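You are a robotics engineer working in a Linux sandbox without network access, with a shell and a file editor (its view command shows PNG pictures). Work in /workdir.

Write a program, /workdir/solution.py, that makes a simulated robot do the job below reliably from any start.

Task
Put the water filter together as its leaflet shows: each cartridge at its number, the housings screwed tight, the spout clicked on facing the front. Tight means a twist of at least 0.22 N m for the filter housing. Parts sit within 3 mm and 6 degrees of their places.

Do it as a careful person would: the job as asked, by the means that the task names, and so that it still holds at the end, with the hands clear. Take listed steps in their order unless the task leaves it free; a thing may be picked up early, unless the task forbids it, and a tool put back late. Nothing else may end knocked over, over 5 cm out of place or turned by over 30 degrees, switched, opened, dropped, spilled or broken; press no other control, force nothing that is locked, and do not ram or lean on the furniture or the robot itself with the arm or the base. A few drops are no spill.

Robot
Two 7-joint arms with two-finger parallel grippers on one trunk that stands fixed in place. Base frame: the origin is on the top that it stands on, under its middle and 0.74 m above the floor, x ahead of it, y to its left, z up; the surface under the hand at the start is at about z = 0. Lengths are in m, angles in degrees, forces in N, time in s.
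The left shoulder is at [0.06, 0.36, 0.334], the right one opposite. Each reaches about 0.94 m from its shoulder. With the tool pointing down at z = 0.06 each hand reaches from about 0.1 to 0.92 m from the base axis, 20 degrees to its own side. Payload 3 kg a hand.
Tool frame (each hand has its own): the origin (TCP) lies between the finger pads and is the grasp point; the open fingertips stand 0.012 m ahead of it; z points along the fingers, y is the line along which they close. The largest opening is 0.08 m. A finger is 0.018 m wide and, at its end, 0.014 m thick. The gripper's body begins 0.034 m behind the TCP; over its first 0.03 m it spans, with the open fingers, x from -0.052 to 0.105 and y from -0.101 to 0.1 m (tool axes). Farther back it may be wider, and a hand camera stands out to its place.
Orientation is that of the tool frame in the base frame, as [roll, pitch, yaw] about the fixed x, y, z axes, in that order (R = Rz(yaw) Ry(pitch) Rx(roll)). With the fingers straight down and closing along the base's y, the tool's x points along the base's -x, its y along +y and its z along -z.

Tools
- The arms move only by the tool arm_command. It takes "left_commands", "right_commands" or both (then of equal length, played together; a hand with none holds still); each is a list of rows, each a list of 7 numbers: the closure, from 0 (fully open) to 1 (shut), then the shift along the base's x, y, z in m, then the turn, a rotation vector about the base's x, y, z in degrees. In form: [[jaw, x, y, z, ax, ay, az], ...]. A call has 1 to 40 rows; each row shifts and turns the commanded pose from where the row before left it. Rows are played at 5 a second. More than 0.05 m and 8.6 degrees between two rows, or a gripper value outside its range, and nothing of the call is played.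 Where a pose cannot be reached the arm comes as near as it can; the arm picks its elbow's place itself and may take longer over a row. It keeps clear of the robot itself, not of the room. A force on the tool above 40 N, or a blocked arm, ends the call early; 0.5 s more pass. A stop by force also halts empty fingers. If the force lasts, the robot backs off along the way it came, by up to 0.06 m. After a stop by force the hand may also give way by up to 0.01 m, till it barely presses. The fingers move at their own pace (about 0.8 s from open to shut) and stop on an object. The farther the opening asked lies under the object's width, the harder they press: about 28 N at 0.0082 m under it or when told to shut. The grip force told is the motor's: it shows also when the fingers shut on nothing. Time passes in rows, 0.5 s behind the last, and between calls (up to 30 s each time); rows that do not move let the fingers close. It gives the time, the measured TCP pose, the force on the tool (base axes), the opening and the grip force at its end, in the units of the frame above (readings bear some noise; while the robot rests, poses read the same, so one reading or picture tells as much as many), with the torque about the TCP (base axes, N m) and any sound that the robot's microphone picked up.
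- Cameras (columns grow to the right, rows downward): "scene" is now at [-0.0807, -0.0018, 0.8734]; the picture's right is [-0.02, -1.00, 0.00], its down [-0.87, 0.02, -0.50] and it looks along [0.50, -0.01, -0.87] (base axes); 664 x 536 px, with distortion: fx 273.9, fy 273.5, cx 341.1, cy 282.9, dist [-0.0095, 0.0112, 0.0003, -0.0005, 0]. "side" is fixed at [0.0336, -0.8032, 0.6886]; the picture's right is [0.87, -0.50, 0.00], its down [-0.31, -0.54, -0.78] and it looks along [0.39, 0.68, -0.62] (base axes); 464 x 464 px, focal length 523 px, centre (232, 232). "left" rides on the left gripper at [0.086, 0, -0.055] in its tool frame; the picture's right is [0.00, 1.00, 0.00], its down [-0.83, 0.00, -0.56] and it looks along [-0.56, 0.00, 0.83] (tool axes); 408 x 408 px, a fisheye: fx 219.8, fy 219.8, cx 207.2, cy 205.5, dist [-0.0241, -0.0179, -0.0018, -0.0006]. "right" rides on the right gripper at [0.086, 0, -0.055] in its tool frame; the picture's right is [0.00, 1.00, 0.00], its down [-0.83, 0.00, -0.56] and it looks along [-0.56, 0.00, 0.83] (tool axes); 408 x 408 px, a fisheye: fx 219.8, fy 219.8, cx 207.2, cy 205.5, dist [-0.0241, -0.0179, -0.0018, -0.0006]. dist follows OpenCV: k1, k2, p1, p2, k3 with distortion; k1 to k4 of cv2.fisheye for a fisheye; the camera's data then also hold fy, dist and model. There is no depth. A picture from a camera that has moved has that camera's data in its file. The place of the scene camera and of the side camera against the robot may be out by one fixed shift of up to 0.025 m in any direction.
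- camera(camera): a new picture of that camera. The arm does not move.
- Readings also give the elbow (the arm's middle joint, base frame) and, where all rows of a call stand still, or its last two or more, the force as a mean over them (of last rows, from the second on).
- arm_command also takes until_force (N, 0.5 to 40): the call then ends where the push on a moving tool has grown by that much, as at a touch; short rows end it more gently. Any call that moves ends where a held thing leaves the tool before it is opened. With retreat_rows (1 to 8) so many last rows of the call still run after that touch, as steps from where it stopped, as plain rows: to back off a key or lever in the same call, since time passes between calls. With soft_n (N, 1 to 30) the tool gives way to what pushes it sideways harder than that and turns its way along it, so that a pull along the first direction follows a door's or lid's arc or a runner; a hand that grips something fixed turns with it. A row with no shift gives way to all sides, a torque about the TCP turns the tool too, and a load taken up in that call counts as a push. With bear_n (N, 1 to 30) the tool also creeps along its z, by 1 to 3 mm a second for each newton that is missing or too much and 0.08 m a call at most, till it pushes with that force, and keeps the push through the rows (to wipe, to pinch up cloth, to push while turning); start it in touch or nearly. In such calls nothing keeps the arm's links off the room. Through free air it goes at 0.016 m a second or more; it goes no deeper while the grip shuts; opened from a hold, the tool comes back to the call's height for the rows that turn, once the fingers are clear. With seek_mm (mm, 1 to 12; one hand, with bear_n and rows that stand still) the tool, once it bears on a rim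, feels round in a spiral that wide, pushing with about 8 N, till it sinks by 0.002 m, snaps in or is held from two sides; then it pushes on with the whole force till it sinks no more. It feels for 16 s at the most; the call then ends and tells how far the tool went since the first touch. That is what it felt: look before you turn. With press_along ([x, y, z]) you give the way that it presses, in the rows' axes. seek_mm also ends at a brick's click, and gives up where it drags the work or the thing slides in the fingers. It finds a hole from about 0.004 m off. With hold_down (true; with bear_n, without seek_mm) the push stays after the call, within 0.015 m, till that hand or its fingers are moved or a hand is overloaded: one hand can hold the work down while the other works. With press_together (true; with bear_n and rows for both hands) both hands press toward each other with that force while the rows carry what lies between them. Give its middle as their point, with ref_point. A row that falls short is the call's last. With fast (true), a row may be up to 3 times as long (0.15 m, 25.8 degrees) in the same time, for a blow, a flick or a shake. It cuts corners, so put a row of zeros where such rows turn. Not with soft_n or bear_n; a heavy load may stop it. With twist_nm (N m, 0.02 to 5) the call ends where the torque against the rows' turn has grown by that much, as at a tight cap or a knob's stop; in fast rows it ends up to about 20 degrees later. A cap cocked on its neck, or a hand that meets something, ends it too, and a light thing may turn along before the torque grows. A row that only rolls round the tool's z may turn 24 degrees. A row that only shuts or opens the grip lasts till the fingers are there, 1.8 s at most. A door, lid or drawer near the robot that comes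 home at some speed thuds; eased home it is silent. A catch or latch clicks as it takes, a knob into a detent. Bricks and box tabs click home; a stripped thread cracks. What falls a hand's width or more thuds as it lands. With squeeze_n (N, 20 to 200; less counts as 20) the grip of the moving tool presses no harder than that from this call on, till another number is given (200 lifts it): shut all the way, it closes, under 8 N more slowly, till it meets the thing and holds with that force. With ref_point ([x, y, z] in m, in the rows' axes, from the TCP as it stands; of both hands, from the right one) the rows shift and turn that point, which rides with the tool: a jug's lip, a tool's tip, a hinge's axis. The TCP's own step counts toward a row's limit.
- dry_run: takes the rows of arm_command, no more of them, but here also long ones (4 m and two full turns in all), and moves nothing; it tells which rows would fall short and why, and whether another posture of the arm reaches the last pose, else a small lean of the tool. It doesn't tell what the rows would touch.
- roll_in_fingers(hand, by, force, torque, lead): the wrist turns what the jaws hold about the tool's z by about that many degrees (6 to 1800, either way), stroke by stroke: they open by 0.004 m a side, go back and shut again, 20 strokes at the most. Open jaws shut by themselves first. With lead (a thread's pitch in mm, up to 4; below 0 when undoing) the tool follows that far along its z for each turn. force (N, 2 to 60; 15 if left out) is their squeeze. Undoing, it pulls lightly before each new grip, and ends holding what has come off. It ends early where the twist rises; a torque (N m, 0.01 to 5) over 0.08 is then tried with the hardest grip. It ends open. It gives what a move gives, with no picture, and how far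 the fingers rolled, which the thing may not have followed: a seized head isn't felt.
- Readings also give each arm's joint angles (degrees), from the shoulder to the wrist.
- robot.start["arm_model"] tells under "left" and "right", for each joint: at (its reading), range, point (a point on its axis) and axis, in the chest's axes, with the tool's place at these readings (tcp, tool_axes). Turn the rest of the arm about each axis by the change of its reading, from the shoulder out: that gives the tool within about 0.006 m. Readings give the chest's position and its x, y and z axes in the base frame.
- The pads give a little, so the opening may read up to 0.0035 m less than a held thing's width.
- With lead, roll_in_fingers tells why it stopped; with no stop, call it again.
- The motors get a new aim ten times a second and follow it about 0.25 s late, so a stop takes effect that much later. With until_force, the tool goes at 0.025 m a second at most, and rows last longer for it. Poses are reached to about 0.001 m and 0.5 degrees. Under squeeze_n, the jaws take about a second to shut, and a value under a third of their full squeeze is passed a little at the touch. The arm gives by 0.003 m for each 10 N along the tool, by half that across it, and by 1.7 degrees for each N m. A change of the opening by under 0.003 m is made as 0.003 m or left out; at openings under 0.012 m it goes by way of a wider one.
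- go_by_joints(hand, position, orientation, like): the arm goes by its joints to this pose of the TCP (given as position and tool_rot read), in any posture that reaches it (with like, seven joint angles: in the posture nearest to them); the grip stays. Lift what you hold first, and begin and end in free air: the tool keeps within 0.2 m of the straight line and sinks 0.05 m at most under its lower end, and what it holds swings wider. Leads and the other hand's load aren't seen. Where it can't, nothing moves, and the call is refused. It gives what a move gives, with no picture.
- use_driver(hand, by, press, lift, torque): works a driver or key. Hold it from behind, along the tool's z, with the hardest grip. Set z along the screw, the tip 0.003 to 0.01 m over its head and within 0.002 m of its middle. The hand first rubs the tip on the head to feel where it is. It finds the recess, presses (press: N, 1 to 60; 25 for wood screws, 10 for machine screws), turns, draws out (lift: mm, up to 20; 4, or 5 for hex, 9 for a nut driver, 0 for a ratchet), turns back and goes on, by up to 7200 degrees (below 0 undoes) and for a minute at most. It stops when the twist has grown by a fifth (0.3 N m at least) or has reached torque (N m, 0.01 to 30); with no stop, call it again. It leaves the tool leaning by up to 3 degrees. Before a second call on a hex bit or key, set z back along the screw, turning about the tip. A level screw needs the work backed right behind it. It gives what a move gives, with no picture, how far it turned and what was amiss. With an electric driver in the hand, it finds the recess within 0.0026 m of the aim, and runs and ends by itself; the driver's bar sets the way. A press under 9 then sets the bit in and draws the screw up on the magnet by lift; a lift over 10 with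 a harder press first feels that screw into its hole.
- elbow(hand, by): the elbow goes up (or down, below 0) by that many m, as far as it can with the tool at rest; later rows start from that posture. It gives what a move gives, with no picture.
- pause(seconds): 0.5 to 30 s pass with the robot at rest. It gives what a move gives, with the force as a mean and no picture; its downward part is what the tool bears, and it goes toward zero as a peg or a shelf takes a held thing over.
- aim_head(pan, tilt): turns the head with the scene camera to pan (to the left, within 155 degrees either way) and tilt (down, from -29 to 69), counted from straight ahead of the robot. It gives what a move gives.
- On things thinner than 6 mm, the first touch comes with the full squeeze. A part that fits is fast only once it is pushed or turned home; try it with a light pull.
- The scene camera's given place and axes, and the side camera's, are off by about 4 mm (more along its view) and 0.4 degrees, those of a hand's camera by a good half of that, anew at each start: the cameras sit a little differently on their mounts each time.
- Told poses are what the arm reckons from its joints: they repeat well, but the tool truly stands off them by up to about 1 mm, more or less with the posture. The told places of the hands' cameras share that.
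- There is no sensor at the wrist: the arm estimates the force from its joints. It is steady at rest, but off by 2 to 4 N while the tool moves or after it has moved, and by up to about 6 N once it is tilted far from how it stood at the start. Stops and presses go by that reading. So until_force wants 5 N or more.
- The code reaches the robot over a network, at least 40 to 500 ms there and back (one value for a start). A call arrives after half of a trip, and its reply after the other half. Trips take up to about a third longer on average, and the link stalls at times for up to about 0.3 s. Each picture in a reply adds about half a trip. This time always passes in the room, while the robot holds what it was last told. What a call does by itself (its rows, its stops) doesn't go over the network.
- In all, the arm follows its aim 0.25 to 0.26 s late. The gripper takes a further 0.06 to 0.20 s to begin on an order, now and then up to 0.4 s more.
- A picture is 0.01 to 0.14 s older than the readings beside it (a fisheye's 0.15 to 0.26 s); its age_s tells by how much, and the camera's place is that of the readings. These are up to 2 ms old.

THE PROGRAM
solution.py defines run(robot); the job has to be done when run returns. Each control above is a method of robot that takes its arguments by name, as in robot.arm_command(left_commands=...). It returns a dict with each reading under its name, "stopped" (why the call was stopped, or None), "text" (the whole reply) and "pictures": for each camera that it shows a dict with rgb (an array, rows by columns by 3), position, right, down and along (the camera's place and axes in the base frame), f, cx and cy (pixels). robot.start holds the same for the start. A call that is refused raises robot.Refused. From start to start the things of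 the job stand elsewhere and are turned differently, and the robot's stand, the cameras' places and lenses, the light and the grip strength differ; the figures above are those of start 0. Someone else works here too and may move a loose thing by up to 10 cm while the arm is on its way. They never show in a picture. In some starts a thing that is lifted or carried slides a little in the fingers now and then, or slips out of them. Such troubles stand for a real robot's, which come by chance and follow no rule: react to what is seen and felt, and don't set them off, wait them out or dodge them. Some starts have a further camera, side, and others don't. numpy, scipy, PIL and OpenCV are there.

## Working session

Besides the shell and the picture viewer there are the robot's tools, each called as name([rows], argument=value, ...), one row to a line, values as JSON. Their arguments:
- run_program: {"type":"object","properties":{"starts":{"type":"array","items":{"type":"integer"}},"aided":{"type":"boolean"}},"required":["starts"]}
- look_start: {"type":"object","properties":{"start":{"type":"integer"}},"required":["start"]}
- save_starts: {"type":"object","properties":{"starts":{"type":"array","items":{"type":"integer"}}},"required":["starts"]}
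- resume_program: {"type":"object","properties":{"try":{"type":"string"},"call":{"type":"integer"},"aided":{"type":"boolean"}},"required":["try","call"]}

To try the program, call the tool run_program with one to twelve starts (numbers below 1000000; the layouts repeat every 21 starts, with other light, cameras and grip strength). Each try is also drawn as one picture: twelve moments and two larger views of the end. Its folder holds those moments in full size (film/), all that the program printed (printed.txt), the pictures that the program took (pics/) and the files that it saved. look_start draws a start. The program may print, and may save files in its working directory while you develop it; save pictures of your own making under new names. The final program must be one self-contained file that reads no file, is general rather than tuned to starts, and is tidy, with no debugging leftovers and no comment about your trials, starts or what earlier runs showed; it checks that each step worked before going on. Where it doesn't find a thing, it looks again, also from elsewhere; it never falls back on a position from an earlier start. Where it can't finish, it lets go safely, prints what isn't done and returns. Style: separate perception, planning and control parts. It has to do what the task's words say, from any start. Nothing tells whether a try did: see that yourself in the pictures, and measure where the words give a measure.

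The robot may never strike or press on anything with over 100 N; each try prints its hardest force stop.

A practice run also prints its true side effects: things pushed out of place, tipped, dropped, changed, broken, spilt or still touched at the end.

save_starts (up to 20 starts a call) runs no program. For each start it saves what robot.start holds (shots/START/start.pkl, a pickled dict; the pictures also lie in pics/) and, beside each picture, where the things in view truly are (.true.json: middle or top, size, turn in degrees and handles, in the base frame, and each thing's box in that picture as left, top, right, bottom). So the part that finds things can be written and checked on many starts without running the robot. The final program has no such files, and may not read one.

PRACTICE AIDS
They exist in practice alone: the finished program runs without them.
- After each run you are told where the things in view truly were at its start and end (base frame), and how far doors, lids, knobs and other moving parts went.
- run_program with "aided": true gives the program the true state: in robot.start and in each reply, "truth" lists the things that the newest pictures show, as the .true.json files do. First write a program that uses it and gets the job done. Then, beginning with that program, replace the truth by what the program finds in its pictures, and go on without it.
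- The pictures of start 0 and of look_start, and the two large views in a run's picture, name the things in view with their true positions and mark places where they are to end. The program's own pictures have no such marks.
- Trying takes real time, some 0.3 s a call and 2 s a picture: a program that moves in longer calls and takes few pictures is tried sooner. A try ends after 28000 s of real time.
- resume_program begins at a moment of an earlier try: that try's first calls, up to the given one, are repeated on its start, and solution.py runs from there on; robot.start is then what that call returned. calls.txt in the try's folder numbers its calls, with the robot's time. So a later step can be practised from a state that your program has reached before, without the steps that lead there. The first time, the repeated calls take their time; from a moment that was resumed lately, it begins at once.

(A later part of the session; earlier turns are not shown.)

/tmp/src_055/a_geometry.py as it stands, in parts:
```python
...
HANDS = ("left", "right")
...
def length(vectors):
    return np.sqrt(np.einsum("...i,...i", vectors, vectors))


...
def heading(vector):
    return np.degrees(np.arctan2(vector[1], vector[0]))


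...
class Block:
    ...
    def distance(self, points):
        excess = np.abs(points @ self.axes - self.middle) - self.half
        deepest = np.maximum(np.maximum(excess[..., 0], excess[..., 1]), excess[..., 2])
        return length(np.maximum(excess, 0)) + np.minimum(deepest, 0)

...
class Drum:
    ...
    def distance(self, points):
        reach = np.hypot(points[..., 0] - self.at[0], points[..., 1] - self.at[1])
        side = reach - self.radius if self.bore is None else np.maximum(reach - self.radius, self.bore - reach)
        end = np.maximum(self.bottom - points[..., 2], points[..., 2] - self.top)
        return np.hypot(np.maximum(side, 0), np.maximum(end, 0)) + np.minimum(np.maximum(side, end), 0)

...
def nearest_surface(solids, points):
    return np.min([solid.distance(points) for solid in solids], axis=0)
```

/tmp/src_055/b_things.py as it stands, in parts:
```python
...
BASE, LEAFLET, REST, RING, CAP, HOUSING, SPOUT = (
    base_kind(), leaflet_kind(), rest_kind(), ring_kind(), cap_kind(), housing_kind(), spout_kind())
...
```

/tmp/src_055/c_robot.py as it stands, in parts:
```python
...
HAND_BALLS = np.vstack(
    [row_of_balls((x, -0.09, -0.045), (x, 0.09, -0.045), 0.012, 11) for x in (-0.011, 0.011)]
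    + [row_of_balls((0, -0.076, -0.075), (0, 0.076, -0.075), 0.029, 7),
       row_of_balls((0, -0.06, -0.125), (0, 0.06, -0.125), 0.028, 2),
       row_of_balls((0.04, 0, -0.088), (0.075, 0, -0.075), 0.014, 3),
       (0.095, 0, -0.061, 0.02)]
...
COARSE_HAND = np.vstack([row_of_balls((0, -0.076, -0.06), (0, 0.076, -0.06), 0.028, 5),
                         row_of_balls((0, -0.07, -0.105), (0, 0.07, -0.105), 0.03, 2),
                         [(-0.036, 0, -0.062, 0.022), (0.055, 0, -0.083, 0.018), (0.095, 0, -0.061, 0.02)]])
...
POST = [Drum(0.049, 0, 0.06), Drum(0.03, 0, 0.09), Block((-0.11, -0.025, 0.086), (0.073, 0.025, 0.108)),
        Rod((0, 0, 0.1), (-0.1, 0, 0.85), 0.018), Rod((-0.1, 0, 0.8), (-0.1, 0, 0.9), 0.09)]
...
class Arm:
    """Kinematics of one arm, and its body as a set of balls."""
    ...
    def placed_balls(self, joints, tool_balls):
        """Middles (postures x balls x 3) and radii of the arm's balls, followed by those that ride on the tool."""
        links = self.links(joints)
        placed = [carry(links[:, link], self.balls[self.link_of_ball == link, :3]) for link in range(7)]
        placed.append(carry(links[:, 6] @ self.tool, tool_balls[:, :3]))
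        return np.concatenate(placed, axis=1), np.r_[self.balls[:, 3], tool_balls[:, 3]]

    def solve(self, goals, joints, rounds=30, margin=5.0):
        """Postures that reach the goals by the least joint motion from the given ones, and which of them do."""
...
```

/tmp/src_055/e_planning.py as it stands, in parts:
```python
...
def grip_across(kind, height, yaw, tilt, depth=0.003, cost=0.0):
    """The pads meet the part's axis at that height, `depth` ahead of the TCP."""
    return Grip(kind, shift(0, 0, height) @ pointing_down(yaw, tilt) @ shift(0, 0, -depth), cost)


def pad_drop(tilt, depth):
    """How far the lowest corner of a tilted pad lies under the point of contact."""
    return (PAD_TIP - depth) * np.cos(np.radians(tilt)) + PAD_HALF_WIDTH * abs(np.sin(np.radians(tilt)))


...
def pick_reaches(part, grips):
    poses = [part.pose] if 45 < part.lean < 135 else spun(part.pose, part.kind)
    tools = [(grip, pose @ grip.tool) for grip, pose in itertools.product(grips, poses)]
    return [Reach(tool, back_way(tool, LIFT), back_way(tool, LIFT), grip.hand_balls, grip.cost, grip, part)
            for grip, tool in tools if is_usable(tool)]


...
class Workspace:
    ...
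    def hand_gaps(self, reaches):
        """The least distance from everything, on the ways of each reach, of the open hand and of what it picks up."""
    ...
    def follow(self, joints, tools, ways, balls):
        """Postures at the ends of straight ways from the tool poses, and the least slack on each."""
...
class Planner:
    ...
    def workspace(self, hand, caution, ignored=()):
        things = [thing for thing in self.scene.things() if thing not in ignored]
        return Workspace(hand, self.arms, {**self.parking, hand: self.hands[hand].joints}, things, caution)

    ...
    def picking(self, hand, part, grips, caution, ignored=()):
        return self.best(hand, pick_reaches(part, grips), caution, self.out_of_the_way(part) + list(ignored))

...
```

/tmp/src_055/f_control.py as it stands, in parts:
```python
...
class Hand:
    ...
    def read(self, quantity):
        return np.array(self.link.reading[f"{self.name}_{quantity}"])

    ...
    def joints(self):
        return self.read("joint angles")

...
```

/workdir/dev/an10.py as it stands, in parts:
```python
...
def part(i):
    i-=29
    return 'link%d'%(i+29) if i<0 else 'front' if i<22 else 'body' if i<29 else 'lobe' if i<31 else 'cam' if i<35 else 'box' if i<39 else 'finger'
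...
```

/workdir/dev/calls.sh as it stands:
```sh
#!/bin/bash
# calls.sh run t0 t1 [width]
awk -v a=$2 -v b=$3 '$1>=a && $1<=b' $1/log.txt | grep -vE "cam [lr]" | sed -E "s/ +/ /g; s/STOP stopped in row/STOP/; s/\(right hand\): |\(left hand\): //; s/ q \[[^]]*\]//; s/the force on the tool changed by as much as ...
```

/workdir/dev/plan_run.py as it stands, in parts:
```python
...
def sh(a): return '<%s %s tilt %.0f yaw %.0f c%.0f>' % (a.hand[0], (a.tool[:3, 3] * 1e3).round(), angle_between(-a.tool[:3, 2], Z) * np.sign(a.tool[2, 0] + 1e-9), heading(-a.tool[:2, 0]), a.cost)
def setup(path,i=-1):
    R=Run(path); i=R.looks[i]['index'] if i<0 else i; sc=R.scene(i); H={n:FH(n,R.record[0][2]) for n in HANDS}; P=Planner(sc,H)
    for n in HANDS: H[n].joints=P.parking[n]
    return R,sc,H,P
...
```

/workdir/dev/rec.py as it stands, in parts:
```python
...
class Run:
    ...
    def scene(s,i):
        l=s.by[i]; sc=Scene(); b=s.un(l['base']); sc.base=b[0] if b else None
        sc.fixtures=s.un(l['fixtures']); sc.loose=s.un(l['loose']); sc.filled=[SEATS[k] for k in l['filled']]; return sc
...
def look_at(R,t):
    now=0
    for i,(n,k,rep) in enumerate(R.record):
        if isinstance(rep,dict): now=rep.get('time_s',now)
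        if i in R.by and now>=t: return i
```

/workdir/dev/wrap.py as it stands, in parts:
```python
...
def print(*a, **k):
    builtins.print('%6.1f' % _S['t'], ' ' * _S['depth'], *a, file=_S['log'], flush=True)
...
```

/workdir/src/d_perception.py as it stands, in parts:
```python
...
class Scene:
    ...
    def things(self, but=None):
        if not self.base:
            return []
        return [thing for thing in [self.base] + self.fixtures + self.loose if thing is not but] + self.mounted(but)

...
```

```bash
cd /workdir && dev/calls.sh runs/055_start71 985 1050 300; grep -E "^ *10[0-9][0-9]\.[0-9] +>|^ *9[89][0-9]\.[0-9] +>" runs/055_start71/log.txt | cut -c1-170
```

```text
 986.3 . #580 go_ l -> [404. -121.3 202.] [-179.8 -0.2 110.] F [0.8 -1.1 -0.1] Mz -0.04 gap 38.0 0.1 
 986.3 = track spout at [409.2 -96.7 31.5] lean 0.0 yaw -101.4 | err [0.2 0.3 0.5] tt 0 yaw -101.0 (0.2s)
 989.3 . #583 arm l 10 x [0.3 0.6 -110. -0.1 -0.3 -1.4] -> [403.4 -120.2 92.] [-180. 0.3 108.6] F [0.5 -0.6 0.9] Mz 0.1 gap 38.0 0.1 
 989.3 = track spout at [409.3 -97. 31.5] lean 0.0 yaw -102.2 | err [0.3 0. 0.5] tt 0 yaw -101.0 (0.2s)
 992.0 . #585 arm l 9 x [0.7 -0.7 -40. 0.3 0.1 -0.8] {until_force: 9} -> [404.6 -120.8 51.8] [179.8 -0.2 108.2] F [-0.1 0.5 0.] Mz 0.09 gap 38.0 0.0 
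 993.1 . #586 arm l 1 x [0] {squeeze_n: 40} -> [404.7 -121. 52.2] [179.8 -0.2 108.2] F [-0.6 0.3 0.9] Mz 0.12 gap 22.0 30.9 
 995.7 . #587 arm l 10 x [0. 0. 150] -> [404.5 -120.6 202.7] [179.8 -0.2 108.2] F [-0.1 -0.2 0.7] Mz 0.02 gap 22.0 31.0 
 995.7 = check_load in tool [-0.9 -0. 21.7] [0.2 0.2] spout at [410.3 -97.4 181.] lean 0.0 yaw -103.0 | err [1.3 -1.4 -1.] tt 0 yaw -101.0 (0.1s)
 995.7 = next_place <left [419.7 0.7 53.2] tilt 0 yaw -74 cost 63> False (1.4s)
 995.7 > set_down <left [419.7 0.7 53.2] tilt 0 yaw -74 cost 63>
 998.6 . #589 go_ l -> [419.9 0.8 223.3] [179.9 -0.3 106.1] F [0. -0.3 -0.4] Mz -0.07 gap 22.0 31.5 
 998.6 = check_load in tool [-0.6 -0. 21.1] [0. 0.2] spout at [425.8 24.1 202.2] lean 0.3 yaw -103.6 | err [0.8 -0.9 0.2] tt 0 yaw -103.0 (0.1s)
1002.3 . #592 arm l 14 x [-0.1 -0.2 -160.7 -0.2 -0.2 -1.4] -> [419.5 0.9 62.4] [179.8 0. 104.6] F [-0.8 -0.2 -1.2] Mz 0.09 gap 22.0 31.2 
1004.3 . #593 arm l 7 x [0. 0. -14. 0] {until_force: 6} -> [419.7 0.7 52.3] [179.8 0. 104.7] F [-1.7 -0.6 -0.3] Mz 0.04 gap 22.0 31.2 STOP 7 force
1005.3 . #594 arm l 1 x [0] -> [419.7 0.7 52.2] [179.8 0. 104.7] F [-1.7 -0.4 -0.4] Mz 0.03 gap 38.0 0.0 
1006.9 . #595 arm l 5 x [-0.4 -0.1 109.8 0] -> [419.3 0.4 162.5] [179.8 0.1 104.7] F [-0.5 -1.1 -0.8] Mz -0.02 gap 38.0 0.0 
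1006.9 = track spout at [426.8 24.9 31.5] lean 0.0 yaw -105.4 | err [0.8 -0.1 0.5] tt 0 yaw -104.0 (1.0s)
1006.9 = next_pick <right [418.8 -0.3 51.5] tilt 25 yaw -135 cost 585> (1.2s)
1006.9 > pick_up <right [418.8 -0.3 51.5] tilt 25 yaw -135 cost 585>
1010.4 . #597 arm r 1 x [0] -> [460. -419.9 360.] [-180. -22.1 179.9] F [-1.3 1.2 3.1] Mz -0.01 gap 37.7 0.1 
1012.4 . #598 go_ l -> [459.9 420.1 360.1] [-179.9 -22.1 179.9] F [-0.6 0.6 -0.5] Mz -0.05 gap 38.0 0.0 
1015.1 . #599 go_ r -> [493.2 -232.8 252.7] [-178.7 -4.9 -68.5] F [-0.2 -1.5 0.9] Mz 0.08 gap 37.7 0.0 
1017.8 . #600 go_ r -> [369. -49.4 201.7] [-180. -25.1 44.6] F [-0.1 0.4 -1.5] Mz -0.06 gap 37.7 0.1 
1017.8 = track spout at [427.4 25.3 31.5] lean 0.0 yaw -106.1 | err [1.4 0.3 0.5] tt 0 yaw -104.0 (0.2s)
1021.3 . #603 arm r 11 x [36.6 36.8 -110.2 -0.1 0.1 -0.7] -> [405.6 -13. 91.5] [-180. -24.8 44.1] F [-0.3 1.4 0.6] Mz -0.13 gap 37.7 0.1 
1021.3 = track spout at [427.5 25.8 31.5] lean 0.0 yaw -105.6 | err [1.5 0.8 0.5] tt 0 yaw -104.0 (0.1s)
1023.8 . #605 arm r 9 x [13.8 13.7 -40. 0.1 -0.1 0.3] {until_force: 9} -> [414.9 -2. 61.9] [-180. -24.8 44.1] F [-1.8 0.8 0.2] Mz -0.02 gap 37.7 0.0 STOP 9 the arm was blocked (forearm on something outside)
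1023.8 spout: the right hand was stopped: stopped in row 9 the arm was blocked (forearm on something outside)
1023.8 > recover 
1025.4 . #606 arm r 5 x [-33.2 -32.2 100.1 0] -> [382.5 -34.4 161.8] [179.9 -24.9 44.1] F [-0.8 0.6 -0.3] Mz -0.11 gap 37.7 0.0 {hardest press of base, trunk or arm so far: 53 N}
1025.4 = next_pick <right [419.4 0.7 51.5] tilt 25 yaw -136 cost 970> (1.1s)
1025.4 > pick_up <right [419.4 0.7 51.5] tilt 25 yaw -136 cost 970>
1027.7 . #607 go_ r -> [369. -48.5 201.4] [-179.8 -25. 44.5] F [-0.1 1.3 -0.3] Mz -0.09 gap 37.7 0.0 {hardest press of base, trunk or arm so far: 53 N}
1027.7 = track spout at [427. 25. 31.5] lean 0.0 yaw -106.3 | err [1. 0. 0.5] tt 0 yaw -104.0 (0.2s)
1030.8 . #610 arm r 11 x [36.1 35.7 -109.9 -0.1 -0.1 -0.9] -> [405.4 -12.4 91.4] [179.8 -24.8 43.6] F [-1. -0.2 -0.5] Mz 0.06 gap 37.7 0.1 {hardest press of base, trunk or arm so far: 53 N}
1030.8 = track spout at [428.3 25.9 31.5] lean 0.0 yaw -106.0 | err [2.3 0.9 0.5] tt 0 yaw -104.0 (0.2s)
1033.3 . #612 arm r 9 x [14.6 13.3 -39.9 0.3 -0. 0.5] {until_force: 9} -> [415.8 -4. 63.8] [-179.9 -25.1 43.8] F [0.6 0.5 0.6] Mz 0.19 gap 37.7 0.1 STOP 8 the arm was blocked (forearm on something outside)
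1033.3 spout: the right hand was stopped: stopped in row 8 the arm was blocked (forearm on something outside)
1033.3 > recover 
1035.0 . #613 arm r 5 x [-33.1 -32. 98.2 0] -> [381.9 -35.4 161.2] [-179.9 -25.2 43.9] F [-0.5 0.8 0.6] Mz -0.01 gap 37.7 0.0 {the right forearm leant on something, up to 9 N: , hardest press of base, trunk or arm so far: 53 N}
1035.0 = next_pick <right [420. 0.9 51.5] tilt -25 yaw 44 cost 1207> (1.2s)
1035.0 > pick_up <right [420. 0.9 51.5] tilt -25 yaw 44 cost 1207>
1040.4 . #614 go_ r -> [369.4 -47.3 201.2] [179.9 25.1 -135.8] F [-0.6 1. -1.1] Mz -0.09 gap 37.7 0.0 {hardest press of base, trunk or arm so far: 53 N}
1040.4 = track spout at [426.2 24. 31.5] lean 0.0 yaw -103.5 | err [0.2 -1. 0.5] tt 0 yaw -104.0 (0.2s)
1043.5 . #617 arm r 11 x [36.7 32.4 -109.7 -0.1 0. 2.2] -> [406.1 -16. 91.1] [-179.8 25. -133.8] F [-1.4 0.9 0.5] Mz 0.16 gap 37.7 0.1 {hardest press of base, trunk or arm so far: 53 N}
1043.5 = track spout at [426.8 23. 31.5] lean 0.0 yaw -104.6 | err [0.8 -2. 0.5] tt 0 yaw -104.0 (0.2s)
1046.3 . #619 arm r 9 x [13.1 13.8 -39.6 0.1 0.1 -0.7] {until_force: 9} -> [419.8 -2.6 52.2] [-179.7 25. -134.3] F [-0.6 -0.3 1.3] Mz 0.16 gap 37.7 0.2 {hardest press of base, trunk or arm so far: 53 N}
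1047.4 . #620 arm r 1 x [0] {squeeze_n: 40} -> [419.7 -2.6 52.3] [-179.8 25. -134.3] F [-0.5 -0.3 1.6] Mz 0.15 gap 22.0 31.2 {hardest press of base, trunk or arm so far: 53 N}
 980.4  > complete spout
 980.4   > pick_up <left [ 404.  -121.1   52. ] tilt -0 yaw -70 cost 239 q [ 33.  18.  23. 117.  -9.  47.  -9.]>
 995.7   > set_down <left [419.7   0.7  53.2] tilt 0 yaw -74 cost 63 q [ 31.   2.  14. 134.  -1.  44. -28.]>
1006.9   > pick_up <right [418.8  -0.3  51.5] tilt 25 yaw -135 cost 585 q [  51.  -10.   -9.  163.  -14.    2. -169.]>
1023.8   > recover 
1025.4   > pick_up <right [419.4   0.7  51.5] tilt 25 yaw -136 cost 970 q [  50.  -10.   -8.  163.  -13.    2. -170.]>
1033.3   > recover 
1035.0   > pick_up <right [420.    0.9  51.5] tilt -25 yaw 44 cost 1207 q [ 38. -10.   9. 163.   6.   1.  -3.]>
1050.3   > insert spout <right [ 273.8 -185.5   91.3] tilt -25 yaw 150 cost 184 q [  16.  -33.   12.  166.   30.   65. -142.]>
1063.5    > lower spout
1075.0   > secure spout
1075.0  > finish 
```

```bash
cd /workdir && cat dev/rec.py | head -60; cat > dev/q81.py <<'E'
exec(open('/workdir/dev/rec.py').read())
R=Run('runs/055_start71')
calls=[r for r in R.record]
print(len(calls), [type(x) for x in calls[605]])
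for i in (603,605,612,619):
    name,args,rep=calls[i][:3]
    print(i,name,rep['right_joint angles'],rep['right_elbow'],rep['right_position'],rep.get('stopped'))
arm=Arm('right',calls[0][2]); sc=R.scene(604)
for i in (605,612,619):
    m,r=arm.placed_balls(calls[i][2]['right_joint angles'],np.zeros((0,4)))
    print(i)
    for k,(p,rr) in enumerate(zip(m[0],r)):
        d=[(t.distance(p[None])[0]-rr,t.kind.name) for t in sc.things()]+[(nearest_surface(POST,p[None])[0]-rr,'post')]
        if k>=10: print('  ',k,arm.link_of_ball[k],(p*1e3).round(),rr,'%.3f %s'%min(d))
E
OPENBLAS_NUM_THREADS=1 timeout 500 python dev/q81.py
```

```text
exec(open('/workdir/dev/offline.py').read())
KINDS={k.name:k for k in [BASE,LEAFLET,REST,RING,CAP,HOUSING,SPOUT]+CARTRIDGES}
NAMES={'ring':'sealing','cartridge 1':'sediment','cartridge 2':'carbon','cartridge 3':'block','cap':'end cap','housing':'housing','spout':'spout','base':'base','rest':'rest','leaflet':'leaflet'}
def centre(t):
    if t.kind is SPOUT: return carry(t.pose,np.array([-0.0245,0,0.0315]))
    if t.kind is BASE: return carry(t.pose,np.array([0,-0.0152,0.03]))
    if t.kind is LEAFLET: return carry(t.pose,np.array([0.0965,0,0.133]))
    return t.middle
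class Run:
        s.path=path; s.record,s.looks=pickle.load(open(path+'/record.pkl','rb'))
        s.cams={h:Camera(s.record[0][2]['pictures'][h]) for h in HANDS}
        for l in s.looks: s.cams[l['hand']].error=l['error']
        s.by={l['index']:l for l in s.looks}
    def un(s,ts): return [Thing(KINDS[n],p.copy()) for n,p in ts]
    def scene(s,i):
        l=s.by[i]; sc=Scene(); b=s.un(l['base']); sc.base=b[0] if b else None
        sc.fixtures=s.un(l['fixtures']); sc.loose=s.un(l['loose']); sc.filled=[SEATS[k] for k in l['filled']]; return sc
    def held(s,i): return s.un(s.by[i]['held'])
    def raw(s,i): return s.record[i][2]['pictures'][s.by[i]['hand']]
    def view(s,i):
        l=s.by[i]; v=View(s.raw(i),s.cams[l['hand']],l['body'],s.scene(i).things()+s.held(i)); v.index=i; return v
    def truth(s,i): return s.record[i][2].get('truth') or []
    def tagged(s,word,survey=None): return [l['index'] for l in s.looks if l['stack'] and word in l['stack'][-1] and survey in (None,l['survey'])]
    def err(s,t,idx):
        c=[x for i in np.atleast_1d(idx) for x in s.truth(i) if NAMES[t.kind.name] in x['name']]
        if not c: return np.full(3,np.nan),None
        x=min(c,key=lambda x:length(np.array(x['centre'])-centre(t))); return (centre(t)-x['centre'])*1e3,x
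def sheet(ims,cols=3,name='v/a.png'):
    h=max(i.shape[0] for i in ims); w=max(i.shape[1] for i in ims); rows=-(-len(ims)//cols); out=np.zeros((rows*h,cols*w,3),np.uint8)
    for k,i in enumerate(ims): out[k//cols*h:k//cols*h+i.shape[0],k%cols*w:k%cols*w+i.shape[1]]=i
    cv2.imwrite('/workdir/'+name,out[...,::-1])
def label(im,text): im=np.ascontiguousarray(im); cv2.putText(im,text,(3,14),0,0.45,(0,255,255),1,cv2.LINE_AA); return im
def look_at(R,t):
    now=0
    for i,(n,k,rep) in enumerate(R.record):
        if isinstance(rep,dict): now=rep.get('time_s',now)
        if i in R.by and now>=t: return i
644 [<class 'str'>, <class 'dict'>, <class 'dict'>]
603 arm_command [59.2, 19.6, -19.7, 150.6, -27.9, -15.9, -153.5] [0.176, -0.2199, 0.6061] [0.4056, -0.013, 0.0915] None
605 arm_command [58.8, 26.7, -18.8, 146.3, -27.2, -18.8, -152.5] [0.1921, -0.1929, 0.5809] [0.4149, -0.002, 0.0619] stopped in row 9 (right hand): the arm was blocked (forearm on something outside); the commanded pose is now the measured one
612 arm_command [67.4, 29.1, -30.8, 143.8, -45.2, -21.2, -134.2] [0.182, -0.1771, 0.5761] [0.4158, -0.004, 0.0638] stopped in row 8 (right hand): the arm was blocked (forearm on something outside); the commanded pose is now the measured one
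619 arm_command [40.4, 27.6, 6.2, 146.5, 8.8, -19.3, -9.4] [0.221, -0.2109, 0.5762] [0.4198, -0.0026, 0.0522] None
605
   10 2 [ 111. -275.  531.] 0.06 0.244 post
   11 2 [ 121. -260.  566.] 0.055 0.244 post
   12 2 [ 179. -178.  578.] 0.055 0.226 post
   13 2 [ 153. -148.  573.] 0.053 0.189 post
   14 3 [ 206. -207.  584.] 0.055 0.266 post
   15 3 [ 232. -237.  590.] 0.053 0.307 post
   16 3 [ 263. -137.  540.] 0.055 0.274 post
   17 3 [ 273. -138.  491.] 0.057 0.271 leaflet
   18 4 [ 285. -138.  432.] 0.056 0.225 leaflet
   19 4 [ 257. -125.  385.] 0.046 0.192 housing
   20 4 [ 242. -116.  326.] 0.042 0.137 housing
   21 4 [ 245. -113.  265.] 0.044 0.074 housing
   22 4 [ 302. -130.  211.] 0.052 0.012 housing
   23 4 [ 257. -113.  201.] 0.05 0.004 housing
   24 5 [ 337. -144.  218.] 0.052 0.031 housing
   25 5 [341. -73. 284.] 0.047 0.099 housing
   26 5 [355. -60. 243.] 0.047 0.066 housing
   27 6 [365. -50. 211.] 0.046 0.049 housing
   28 6 [374. -41. 184.] 0.046 0.041 housing
612
   10 2 [ 101. -261.  526.] 0.06 0.227 post
   11 2 [ 109. -243.  561.] 0.055 0.223 post
   12 2 [ 170. -162.  571.] 0.055 0.209 post
   13 2 [ 145. -132.  561.] 0.053 0.173 post
   14 3 [ 194. -192.  581.] 0.055 0.247 post
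   15 3 [ 219. -222.  591.] 0.053 0.288 post
   16 3 [ 258. -126.  539.] 0.055 0.265 post
   17 3 [ 273. -129.  491.] 0.057 0.272 leaflet
   18 4 [ 291. -133.  434.] 0.056 0.222 leaflet
   19 4 [ 265. -134.  384.] 0.046 0.191 housing
   20 4 [ 254. -137.  323.] 0.042 0.134 housing
   21 4 [ 263. -140.  263.] 0.044 0.072 housing
   22 4 [ 328. -147.  216.] 0.052 0.024 housing
   23 4 [ 280. -145.  201.] 0.05 0.004 housing
   24 5 [ 364. -149.  227.] 0.052 0.054 housing
   25 5 [341. -76. 285.] 0.047 0.100 housing
   26 5 [355. -63. 245.] 0.047 0.068 housing
   27 6 [365. -52. 213.] 0.046 0.050 housing
   28 6 [375. -43. 186.] 0.046 0.042 housing
619
   10 2 [ 138. -294.  529.] 0.06 0.274 post
   11 2 [ 152. -282.  564.] 0.055 0.280 post
   12 2 [ 207. -197.  577.] 0.055 0.260 post
   13 2 [ 178. -169.  579.] 0.053 0.223 post
   14 3 [ 236. -225.  575.] 0.055 0.299 post
   15 3 [ 264. -253.  573.] 0.053 0.340 post
   16 3 [ 281. -146.  531.] 0.055 0.293 post
   17 3 [ 283. -141.  481.] 0.057 0.258 leaflet
   18 4 [ 285. -134.  422.] 0.056 0.219 housing
   19 4 [262. -98. 385.] 0.046 0.192 housing
   20 4 [247. -70. 332.] 0.042 0.144 housing
   21 4 [244. -55. 273.] 0.044 0.082 housing
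   22 4 [275. -86. 205.] 0.052 0.007 housing
   23 4 [245. -46. 209.] 0.05 0.012 housing
   24 5 [ 298. -116.  203.] 0.052 0.004 housing
   25 5 [347. -75. 275.] 0.047 0.091 housing
   26 5 [360. -62. 234.] 0.047 0.061 housing
   27 6 [371. -51. 202.] 0.046 0.047 housing
   28 6 [380. -42. 175.] 0.046 0.043 housing
```

```bash
cd /workdir && cat > dev/q82.py <<'E'
# least model gap between the arm's links and the things, from the joint readings of a run
exec(open('/workdir/dev/rec.py').read())
for path in sys.argv[1:]:
    R=Run(path); arms={h:Arm(h,R.record[0][2]) for h in HANDS}; sc=None; out=[]
    for i,(n,a,rep) in enumerate(R.record):
        if i in R.by and R.by[i]['base']: sc=R.scene(i)
        if not sc or not isinstance(rep,dict) or 'left_position' not in rep or n not in('arm_command','go_by_joints'): continue
        h=a.get('hand') or ('left' if 'left_commands' in a else 'right')
        m,r=arms[h].placed_balls(rep[h+'_joint angles'],np.zeros((0,4)))
        d=nearest_surface(sc.things(),m[0])-r; k=10+np.argmin(d[10:27])
        if d[k]<0.025: out.append((round(d[k]*1e3),i,int(k),min(sc.things(),key=lambda t:t.distance(m[0][k][None])[0]).kind.name))
    out.sort(); keep=[]
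    for o in out:
        if all(abs(o[1]-p[1])>12 for p in keep): keep.append(o)
    print(path,keep,flush=True); del R
E
OPENBLAS_NUM_THREADS=1 timeout 570 python dev/q82.py runs/055_* runs/051_*; grep -l "something outside" runs/0*/log.txt
```

```text
runs/055_start63 []
runs/055_start64 [(15, 605, 23, 'leaflet')]
runs/055_start65 [(22, 333, 26, 'leaflet'), (24, 730, 23, 'housing')]
runs/055_start66 [(12, 419, 23, 'cartridge 3')]
runs/055_start67 [(14, 511, 25, 'leaflet')]
runs/055_start68 [(15, 324, 23, 'cap')]
runs/055_start69 [(20, 302, 22, 'leaflet')]
runs/055_start70 [(17, 284, 25, 'leaflet'), (20, 307, 23, 'cartridge 3')]
runs/055_start71 [(4, 605, 23, 'housing'), (4, 619, 24, 'housing'), (21, 585, 23, 'leaflet'), (24, 305, 23, 'cap')]
runs/055_start72 []
runs/051_start51 []
runs/051_start52 []
runs/051_start53 []
runs/051_start54 [(24, 634, 26, 'leaflet')]
runs/051_start55 []
runs/051_start56 []
runs/051_start57 [(13, 725, 23, 'leaflet')]
runs/051_start58 [(24, 415, 23, 'cartridge 2')]
runs/051_start59 [(11, 912, 22, 'leaflet'), (12, 606, 23, 'leaflet'), (17, 311, 23, 'cartridge 3'), (18, 819, 26, 'leaflet'), (19, 715, 26, 'leaflet'), (19, 890, 22, 'leaflet'), (22, 845, 23, 'housing')]
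runs/051_start60 [(13, 165, 25, 'leaflet')]
runs/041_start1/log.txt
runs/055_start71/log.txt
```

```bash
cd /workdir && cat > dev/q83.py <<'E'
import sys; A=sys.argv[1:]; sys.argv=sys.argv[:1]
exec(open('/workdir/dev/plan_run.py').read())
run='runs/055_start66'; R=Run(run); i0=look_at(R,440); del R
R,sc,H,P=setup(run,i0); part=[p for p in sc.loose if p.kind is CAP][0]; print(part.middle)
for hand in HANDS:
  for tilt in (-28,-22,-15,0,28,38,48,56,62):
    g=grip_across(CAP, 0.0025 + pad_drop(tilt, 0.0065), 0, tilt, 0.0065, 4 * abs(tilt))
    out=[]
    for c in (1.0,0.85,0.7,0.55,0.45):
        r=P.picking(hand,part,[g],c)
        if r: out=[c,sh(r),r.joints.round()]; break
    print(hand,tilt,*out,flush=True)
E
OPENBLAS_NUM_THREADS=1 timeout 570 python dev/q83.py; ls dev/*.py | wc -l; grep -l dry_run dev/*.py
```

```text
[ 0.046 -0.222  0.007]
left -28 0.55 <l [  46. -219.   17.] tilt -28 yaw -105 c497> [ -2.  46.  78. 143. -92.  27.  43.]
left -22 0.45 <l [  46. -220.   17.] tilt -22 yaw -105 c290> [ 25.  17.  58. 145. -35.   8.   8.]
left -15
left 0
left 28
left 38
left 48
left 56
left 62
right -28
right -22
right -15
right 0
right 28
right 38 0.45 <r [  47. -218.   17.] tilt 38 yaw 75 c536> [136. -16. -55. 156.  -6.  71.  15.]
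right 48
right 56
right 62
112
dev/e10.py
dev/e11.py
dev/e4.py
dev/e9.py
dev/q45.py
dev/wrap.py
```

```bash
cd /workdir && cat > dev/q84.py <<'E'
import sys; A=sys.argv[1:]; sys.argv=sys.argv[:1]
exec(open('/workdir/dev/plan_run.py').read())
run='runs/055_start66'; R=Run(run); i0=look_at(R,440); del R
R,sc,H,P=setup(run,i0); part=[p for p in sc.loose if p.kind is CAP][0]; print(part.middle,[(t.kind.name,(t.middle*1e3).round()) for t in sc.things()])
def parts(s,middles,radii):
    def between(first, second, second_radii):
        return (length(first[:,:,None]-second[...,None,:,:] if second.ndim==3 else first[:,:,None]-second)-second_radii).min(-1)
    links=len(s.arm.balls); outer,hand=slice(21,None),slice(links,None)
    d=dict(ped=nearest_surface(s.pedestals, middles[:, 10:]) - radii[10:], post=nearest_surface(POST, middles[:, 10:]) - radii[10:],
      other=between(middles[:, 10:], s.other_middles, s.other_radii)-radii[10:], own=between(middles[:, outer], middles[:, :10], radii[:10]) - radii[outer],
      own2=between(middles[:, hand], middles[:, :21], radii[:21]) - radii[hand])
    return ' '.join('%s %.0f(%d)'%(k,v.min()*1e3,v.argmin()) for k,v in d.items())
for tilt in (48,38,-15,-24):
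  g=grip_across(CAP, 0.0025 + pad_drop(tilt, 0.0065), 0, tilt, 0.0065, 4 * abs(tilt))
  W=P.workspace('right',0.45,[part]); rs=pick_reaches(part,[g]); gaps=W.hand_gaps(rs) if rs else []
  for r,gp in zip(rs,gaps):
    y=heading(-r.tool[:2,0])
    if not (30<=y<=125 if tilt>0 else -150<=y<=-55): continue
    q,ok=W.arm.solve(r.tool,[31,5,39,142,6,81,9 + (0 if tilt>0 else -170)])
    balls=np.vstack([COARSE_HAND, r.hand_balls[len(HAND_BALLS)::2]]); m,rad=W.arm.placed_balls(q,balls)
    print(tilt,'%.0f gap %.0f'%(y,gp*1e3),ok,q.round(),parts(W,m,rad),'slack',W.follow(q,r.tool[None],r.way_in[None],balls)[1].round(3))
print(W.arm.low,W.arm.high)
E
OPENBLAS_NUM_THREADS=1 timeout 570 python dev/q84.py; cat dev/e11.py | head -50; cat dev/q45.py | head -40
```

```text
[ 0.046 -0.222  0.007] [('base', array([271.,  22.,  30.])), ('leaflet', array([484.,  83., 133.])), ('rest', array([341., 231.,   9.])), ('housing', array([ 226., -273.,   26.])), ('housing', array([ 345., -269.,   52.])), ('housing', array([ 448., -232.,   26.])), ('cap', array([  46., -222.,    7.])), ('spout', array([ 398., -100.,   32.])), ('ring', array([271., 112.,  41.])), ('ring', array([271.,  22.,  41.])), ('ring', array([270., -68.,  41.])), ('cartridge 1', array([271., 112.,  86.])), ('cartridge 2', array([271.,  22.,  86.])), ('cartridge 3', array([270., -68.,  86.])), ('cap', array([271., 112., 132.]))]
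48 45 gap 7 [ True] [[ 52.  18.  19. 169.  23.  40.   4.]] ped 12(41) post 52(25) other 287(11) own 55(17) own2 55(9) slack [-0.007]
48 60 gap 7 [ True] [[ 36.  22.  34. 167.  -4.  41.  17.]] ped 19(41) post 45(25) other 282(15) own 53(17) own2 53(9) slack [-0.]
48 75 gap -8 [ True] [[ 40.  24.  35. 166. -15.  45.  19.]] ped 27(41) post 19(16) other 259(15) own 51(17) own2 51(9) slack [-0.016]
48 90 gap -45 [ True] [[ 44.  25.  37. 164. -24.  48.  21.]] ped 36(41) post 1(15) other 253(15) own 50(17) own2 50(9) slack [-0.066]
48 105 gap -43 [ True] [[ 49.  26.  39. 163. -33.  52.  21.]] ped 32(33) post -23(15) other 264(15) own 50(17) own2 50(9) slack [-0.077]
48 120 gap -44 [ True] [[ 54.  26.  40. 164. -41.  54.  20.]] ped 24(33) post 6(15) other 286(8) own 51(17) own2 51(9) slack [-0.052]
38 45 gap 19 [False] [[159.  36. -60. 169.  74.  63. -26.]] ped 14(41) post 16(11) other 271(11) own 49(17) own2 49(9) slack [-1.]
38 60 gap 19 [ True] [[156.  28. -55. 169.  62.  53. -26.]] ped 19(41) post 16(13) other 287(11) own 40(17) own2 40(9) slack [-1.]
38 75 gap 5 [ True] [[  4.  36.  56. 169. -52.  47.  45.]] ped 22(28) post 53(16) other 276(15) own 2(0) own2 35(9) slack [-0.003]
38 90 gap -21 [ True] [[ 19.  29.  53. 169. -47.  45.  35.]] ped 20(28) post 25(15) other 271(15) own 9(0) own2 33(9) slack [-0.015]
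38 105 gap 1 [ True] [[ 31.  25.  50. 169. -47.  45.  28.]] ped 20(28) post 10(15) other 280(15) own 11(0) own2 33(9) slack [-0.065]
38 120 gap -17 [ True] [[ 37.  25.  51. 169. -54.  48.  26.]] ped 23(28) post 25(15) other 302(15) own 5(0) own2 36(9) slack [-0.033]
-15 -135 gap 28 [False] [[ 107.   21.    4.  169.   90.   11. -204.]] ped 21(23) post 27(10) other 289(10) own 74(14) own2 74(6) slack [-1.]
-15 -120 gap 28 [ True] [[  90.   24.  -25.  169. -111.  -12.  -64.]] ped 18(29) post 92(28) other 319(8) own 17(2) own2 59(6) slack [-1.]
-15 -105 gap 28 [ True] [[ 113.   27.  -41.  169. -106.  -18.  -77.]] ped 24(26) post 69(28) other 299(7) own 7(2) own2 64(7) slack [-1.]
-15 -90 gap 28 [ True] [[ 129.   31.  -50.  169. -104.  -22.  -88.]] ped 23(26) post 38(6) other 295(8) own -2(0) own2 63(7) slack [-1.]
-15 -75 gap 28 [ True] [[ 137.   32.  -53.  169. -104.  -21.  -97.]] ped 23(26) post 29(6) other 299(8) own -6(0) own2 63(7) slack [-1.]
-15 -60 gap 28 [ True] [[ 140.   30.  -52.  169. -107.  -17. -105.]] ped 20(19) post 36(6) other 306(8) own -5(0) own2 64(7) slack [-1.]
-24 -135 gap 11 [False] [[ 159.   33.  -51.  169.   84.   48. -204.]] ped 35(29) post 13(13) other 285(11) own 67(3) own2 89(6) slack [-1.]
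-24 -120 gap 11 [False] [[ 159.   27.  -48.  169.   73.   41. -204.]] ped 43(29) post 25(13) other 293(15) own 71(3) own2 105(6) slack [-1.]
-24 -105 gap 11 [False] [[ -18.   61.   65.  169.  -86.   66. -114.]] ped 64(29) post 44(28) other 283(15) own -16(0) own2 105(7) slack [-0.062]
-24 -90 gap 11 [False] [[ -24.   84.   64.  169.  -97.   93. -123.]] ped 64(26) post 21(28) other 286(15) own -9(0) own2 102(7) slack [-0.051]
-24 -75 gap 10 [False] [[ -17.   81.   65.  169.  -97.   93. -132.]] ped 64(26) post 12(28) other 292(15) own -10(0) own2 101(7) slack [-0.052]
-24 -60 gap 11 [False] [[   3.   49.   67.  169.  -85.   64. -139.]] ped 63(37) post 13(28) other 300(15) own -18(0) own2 105(7) slack [-0.065]
[-164.  -99. -164.    6. -164.  -33. -209.] [164.  99. 164. 174. 164. 179. 119.]
def run(robot):
    b = Bot(robot); L = 'left'; R = 'right'
    A = {h: Arm(h, robot.start) for h in (L, R)}
    def Q(h): return np.array(b.last[h + '_joint angles'])
    def go(h, q):
        T = A[h].tool_poses(q)[0]
        try:
            b.take(robot.go_by_joints(hand=h, position=T[:3, 3].tolist(), orientation=Rot.from_matrix(T[:3, :3]).as_euler('xyz', degrees=True).tolist(), like=[float(v) for v in q])); b.sync(h); return True
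        except robot.Refused as e:
            print('refused', h, np.array(q).round(), e); return False
    things = true_things(robot.start['truth'])
    capx = min(t.middle[0] for t in things if t.kind is CAP)
    sub = {180: [(44, -223), (228, -319)], 224: [(107, -231), (175, -290)], 415: [(115, -242), (97, -42)], 235: [(161, -266), (193, -401)]}
    cases = sub[min(sub, key=lambda k: abs(k - capx * 1000))]
    def space(h, c): return Workspace(h, A, {k: Q(k) for k in (L, R)}, things, c)
    def travel(h, q):
        path = space(h, 0.5).route(q, finger_balls(0.058))
        if path is None: print('no route'); return False
        return all(go(h, v) for v in path)
    out = []
    for h in (L, R): b.move(h, [*b.pose(h)[0][:2], 0.42], quiet=True); b.grip(h, J(0.054))
    park = {h: A[h].solve(shift(0.44, s * 0.52, 0.42) @ pointing_down(0, 22), READY)[0][0] for h, s in ((L, 1), (R, -1))}
    for h in (L, R): go(h, park[h])
    rng = np.random.default_rng(1)
    for h in (R, L):
        o = L if h == R else R
        for xy in cases:
            th = Thing(CAP, shift(xy[0] / 1e3, xy[1] / 1e3, 0))
            seen = []
            for c in (0.9, 0.7, 0.5):
                reaches = pick_reaches(th, upright_grips(CAP), 0.06)
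                for r in reaches: r.grip.opening = 0.054
                for opt in space(h, c).workable(reaches, guesses=6):
                    if len(seen) >= 4 or any(np.abs(opt.joints - s).max() < 25 for s in seen): continue
                    seen.append(opt.joints)
                    if not travel(h, opt.joints): continue
                    print(h, xy, c, 'planned', opt.joints.round(), 'got', Q(h).round())
                    d = -opt.way_in
                    rows = [np.r_[d + unit(d) * 0.05, 0, 0, 0]] + [np.r_[unit(unit(d) + rng.normal(0, 0.4, 3)) * 0.14, 0, 0, 0] for _ in range(5)]
                    for k, row in enumerate(rows):
                        for jaw in ((J(0.054), 0, 1) if k == 0 else (J(0.054),)):
                            t = robot.dry_run(**{h + '_commands': [[jaw] + row.tolist()]})['text']
                            out.append(dict(h=h, q=Q(h).tolist(), qo=Q(o).tolist(), row=row.tolist(), text=t))
                            if k == 0: print('    ', jaw, t[:130])
        travel(h, park[h])
    pickle.dump((out, {k: v for k, v in robot.start.items() if k != 'pictures'}), open('dry.pkl', 'wb'))
import sys; A=sys.argv[1:]; sys.argv=sys.argv[:1]
exec(open('/workdir/dev/rec.py').read())
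for a in A:
    run,t0,t1,name=a.split(':'); R=Run('runs/'+run); print(a)
    for j,(n,k,r) in enumerate(R.record):
        if isinstance(r,str) or not float(t0)<=r.get('time_s',0)<=float(t1) or n in('dry_run','camera'): continue
        h=k.get('hand') or ('left' if 'left_commands' in k else 'right'); p=np.array(r[h+'_position'])
        T=frame(p,Rotation.from_euler('xyz',r[h+'_tool_rot'],degrees=True).as_matrix())
        c=[x for x in r.get('truth') or [] if name in x['name']]; x=min(c,key=lambda x:length(np.array(x['centre'])-p)) if c else None
        print('%6.1f'%r['time_s'],n[:3],{a:v for a,v in k.items() if a in('until_force','squeeze_n')},(p*1e3).round(1),'tgap %.1f'%(table_gap(T)*1e3+3),'F',r[h+'_ft_force'],'gap %.1f'%(r[h+'_finger_gap']*1e3),'S' if r['stopped'] else '',x and ((np.array(x['centre'])*1e3).round(),x['tilt'],(carry(inverse(T),np.array(x['centre']))*1e3).round(1)))
    del R
```

```bash
cd /workdir && find runs -name "dry*.pkl" | head; grep -h "!! dry" runs/0{4,5}*/log.txt | grep "robots body" | cut -c1-230 | head -30; dev/calls.sh runs/055_start66 1040 1080 200 | tail -5; dev/calls.sh runs/055_start66 820 846 250 | tail -7
```

```text
runs/015_start6/dry.pkl
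runs/014_start14/dry.pkl
runs/014_start9/dry.pkl
runs/014_start0/dry.pkl
runs/015_start14/dry.pkl
runs/014_start11/dry.pkl
runs/015_start10/dry.pkl
runs/015_start18/dry.pkl
1074.2 Stopped: Setback(cap 3 could not be fitted)
1074.2 > finish 
1076.3 . #456 go_ r -> [344. -126.6 223.3] [174. -53.1 -128.3] F [1.9 0.7 -1.5] Mz -0.11 gap 57.8 0.0 
1078.8 . #457 go_ r -> [459.5 -420. 360.2] [-180. -22.1 180.] F [0.5 0.4 -1.8] Mz -0.1 gap 57.8 0.1 
1078.8 Not done: cap 3, housing 1, housing 2, housing 3, spout
 841.3 . #394 go_ l -> [26.3 -148.4 168.9] [180. 24.7 66.4] F [-1.4 -3.9 2.2] Mz 0.15 gap 0.0 24.0 
 841.3 = track cap at [35.6 -224.5 7.] lean 0.0 | err [-1.4 -0.5 -0.] tt 0 (0.1s)
 844.0 . #397 arm l 10 x [-22.4 -43.7 -100.2 -0.3 0.1 -0.2] -> [17.2 -167.2 128.3] [179.9 25.1 66.2] F [-1.7 -3.1 0.6] Mz 0.16 gap 0.0 23.8 STOP 6 the arm was blocked (arm near the robots body)
 844.0 cap 3: the left hand was stopped: stopped in row 6 the arm was blocked (arm near the robots body)
 844.0 > recover 
 845.5 . #398 arm l 4 x [13.1 30.1 70] -> [30.7 -136.8 197.8] [179.7 25. 66.2] F [-0.7 -3.6 1.1] Mz 0.13 gap 0.0 23.5 
 845.5 > survey 
```

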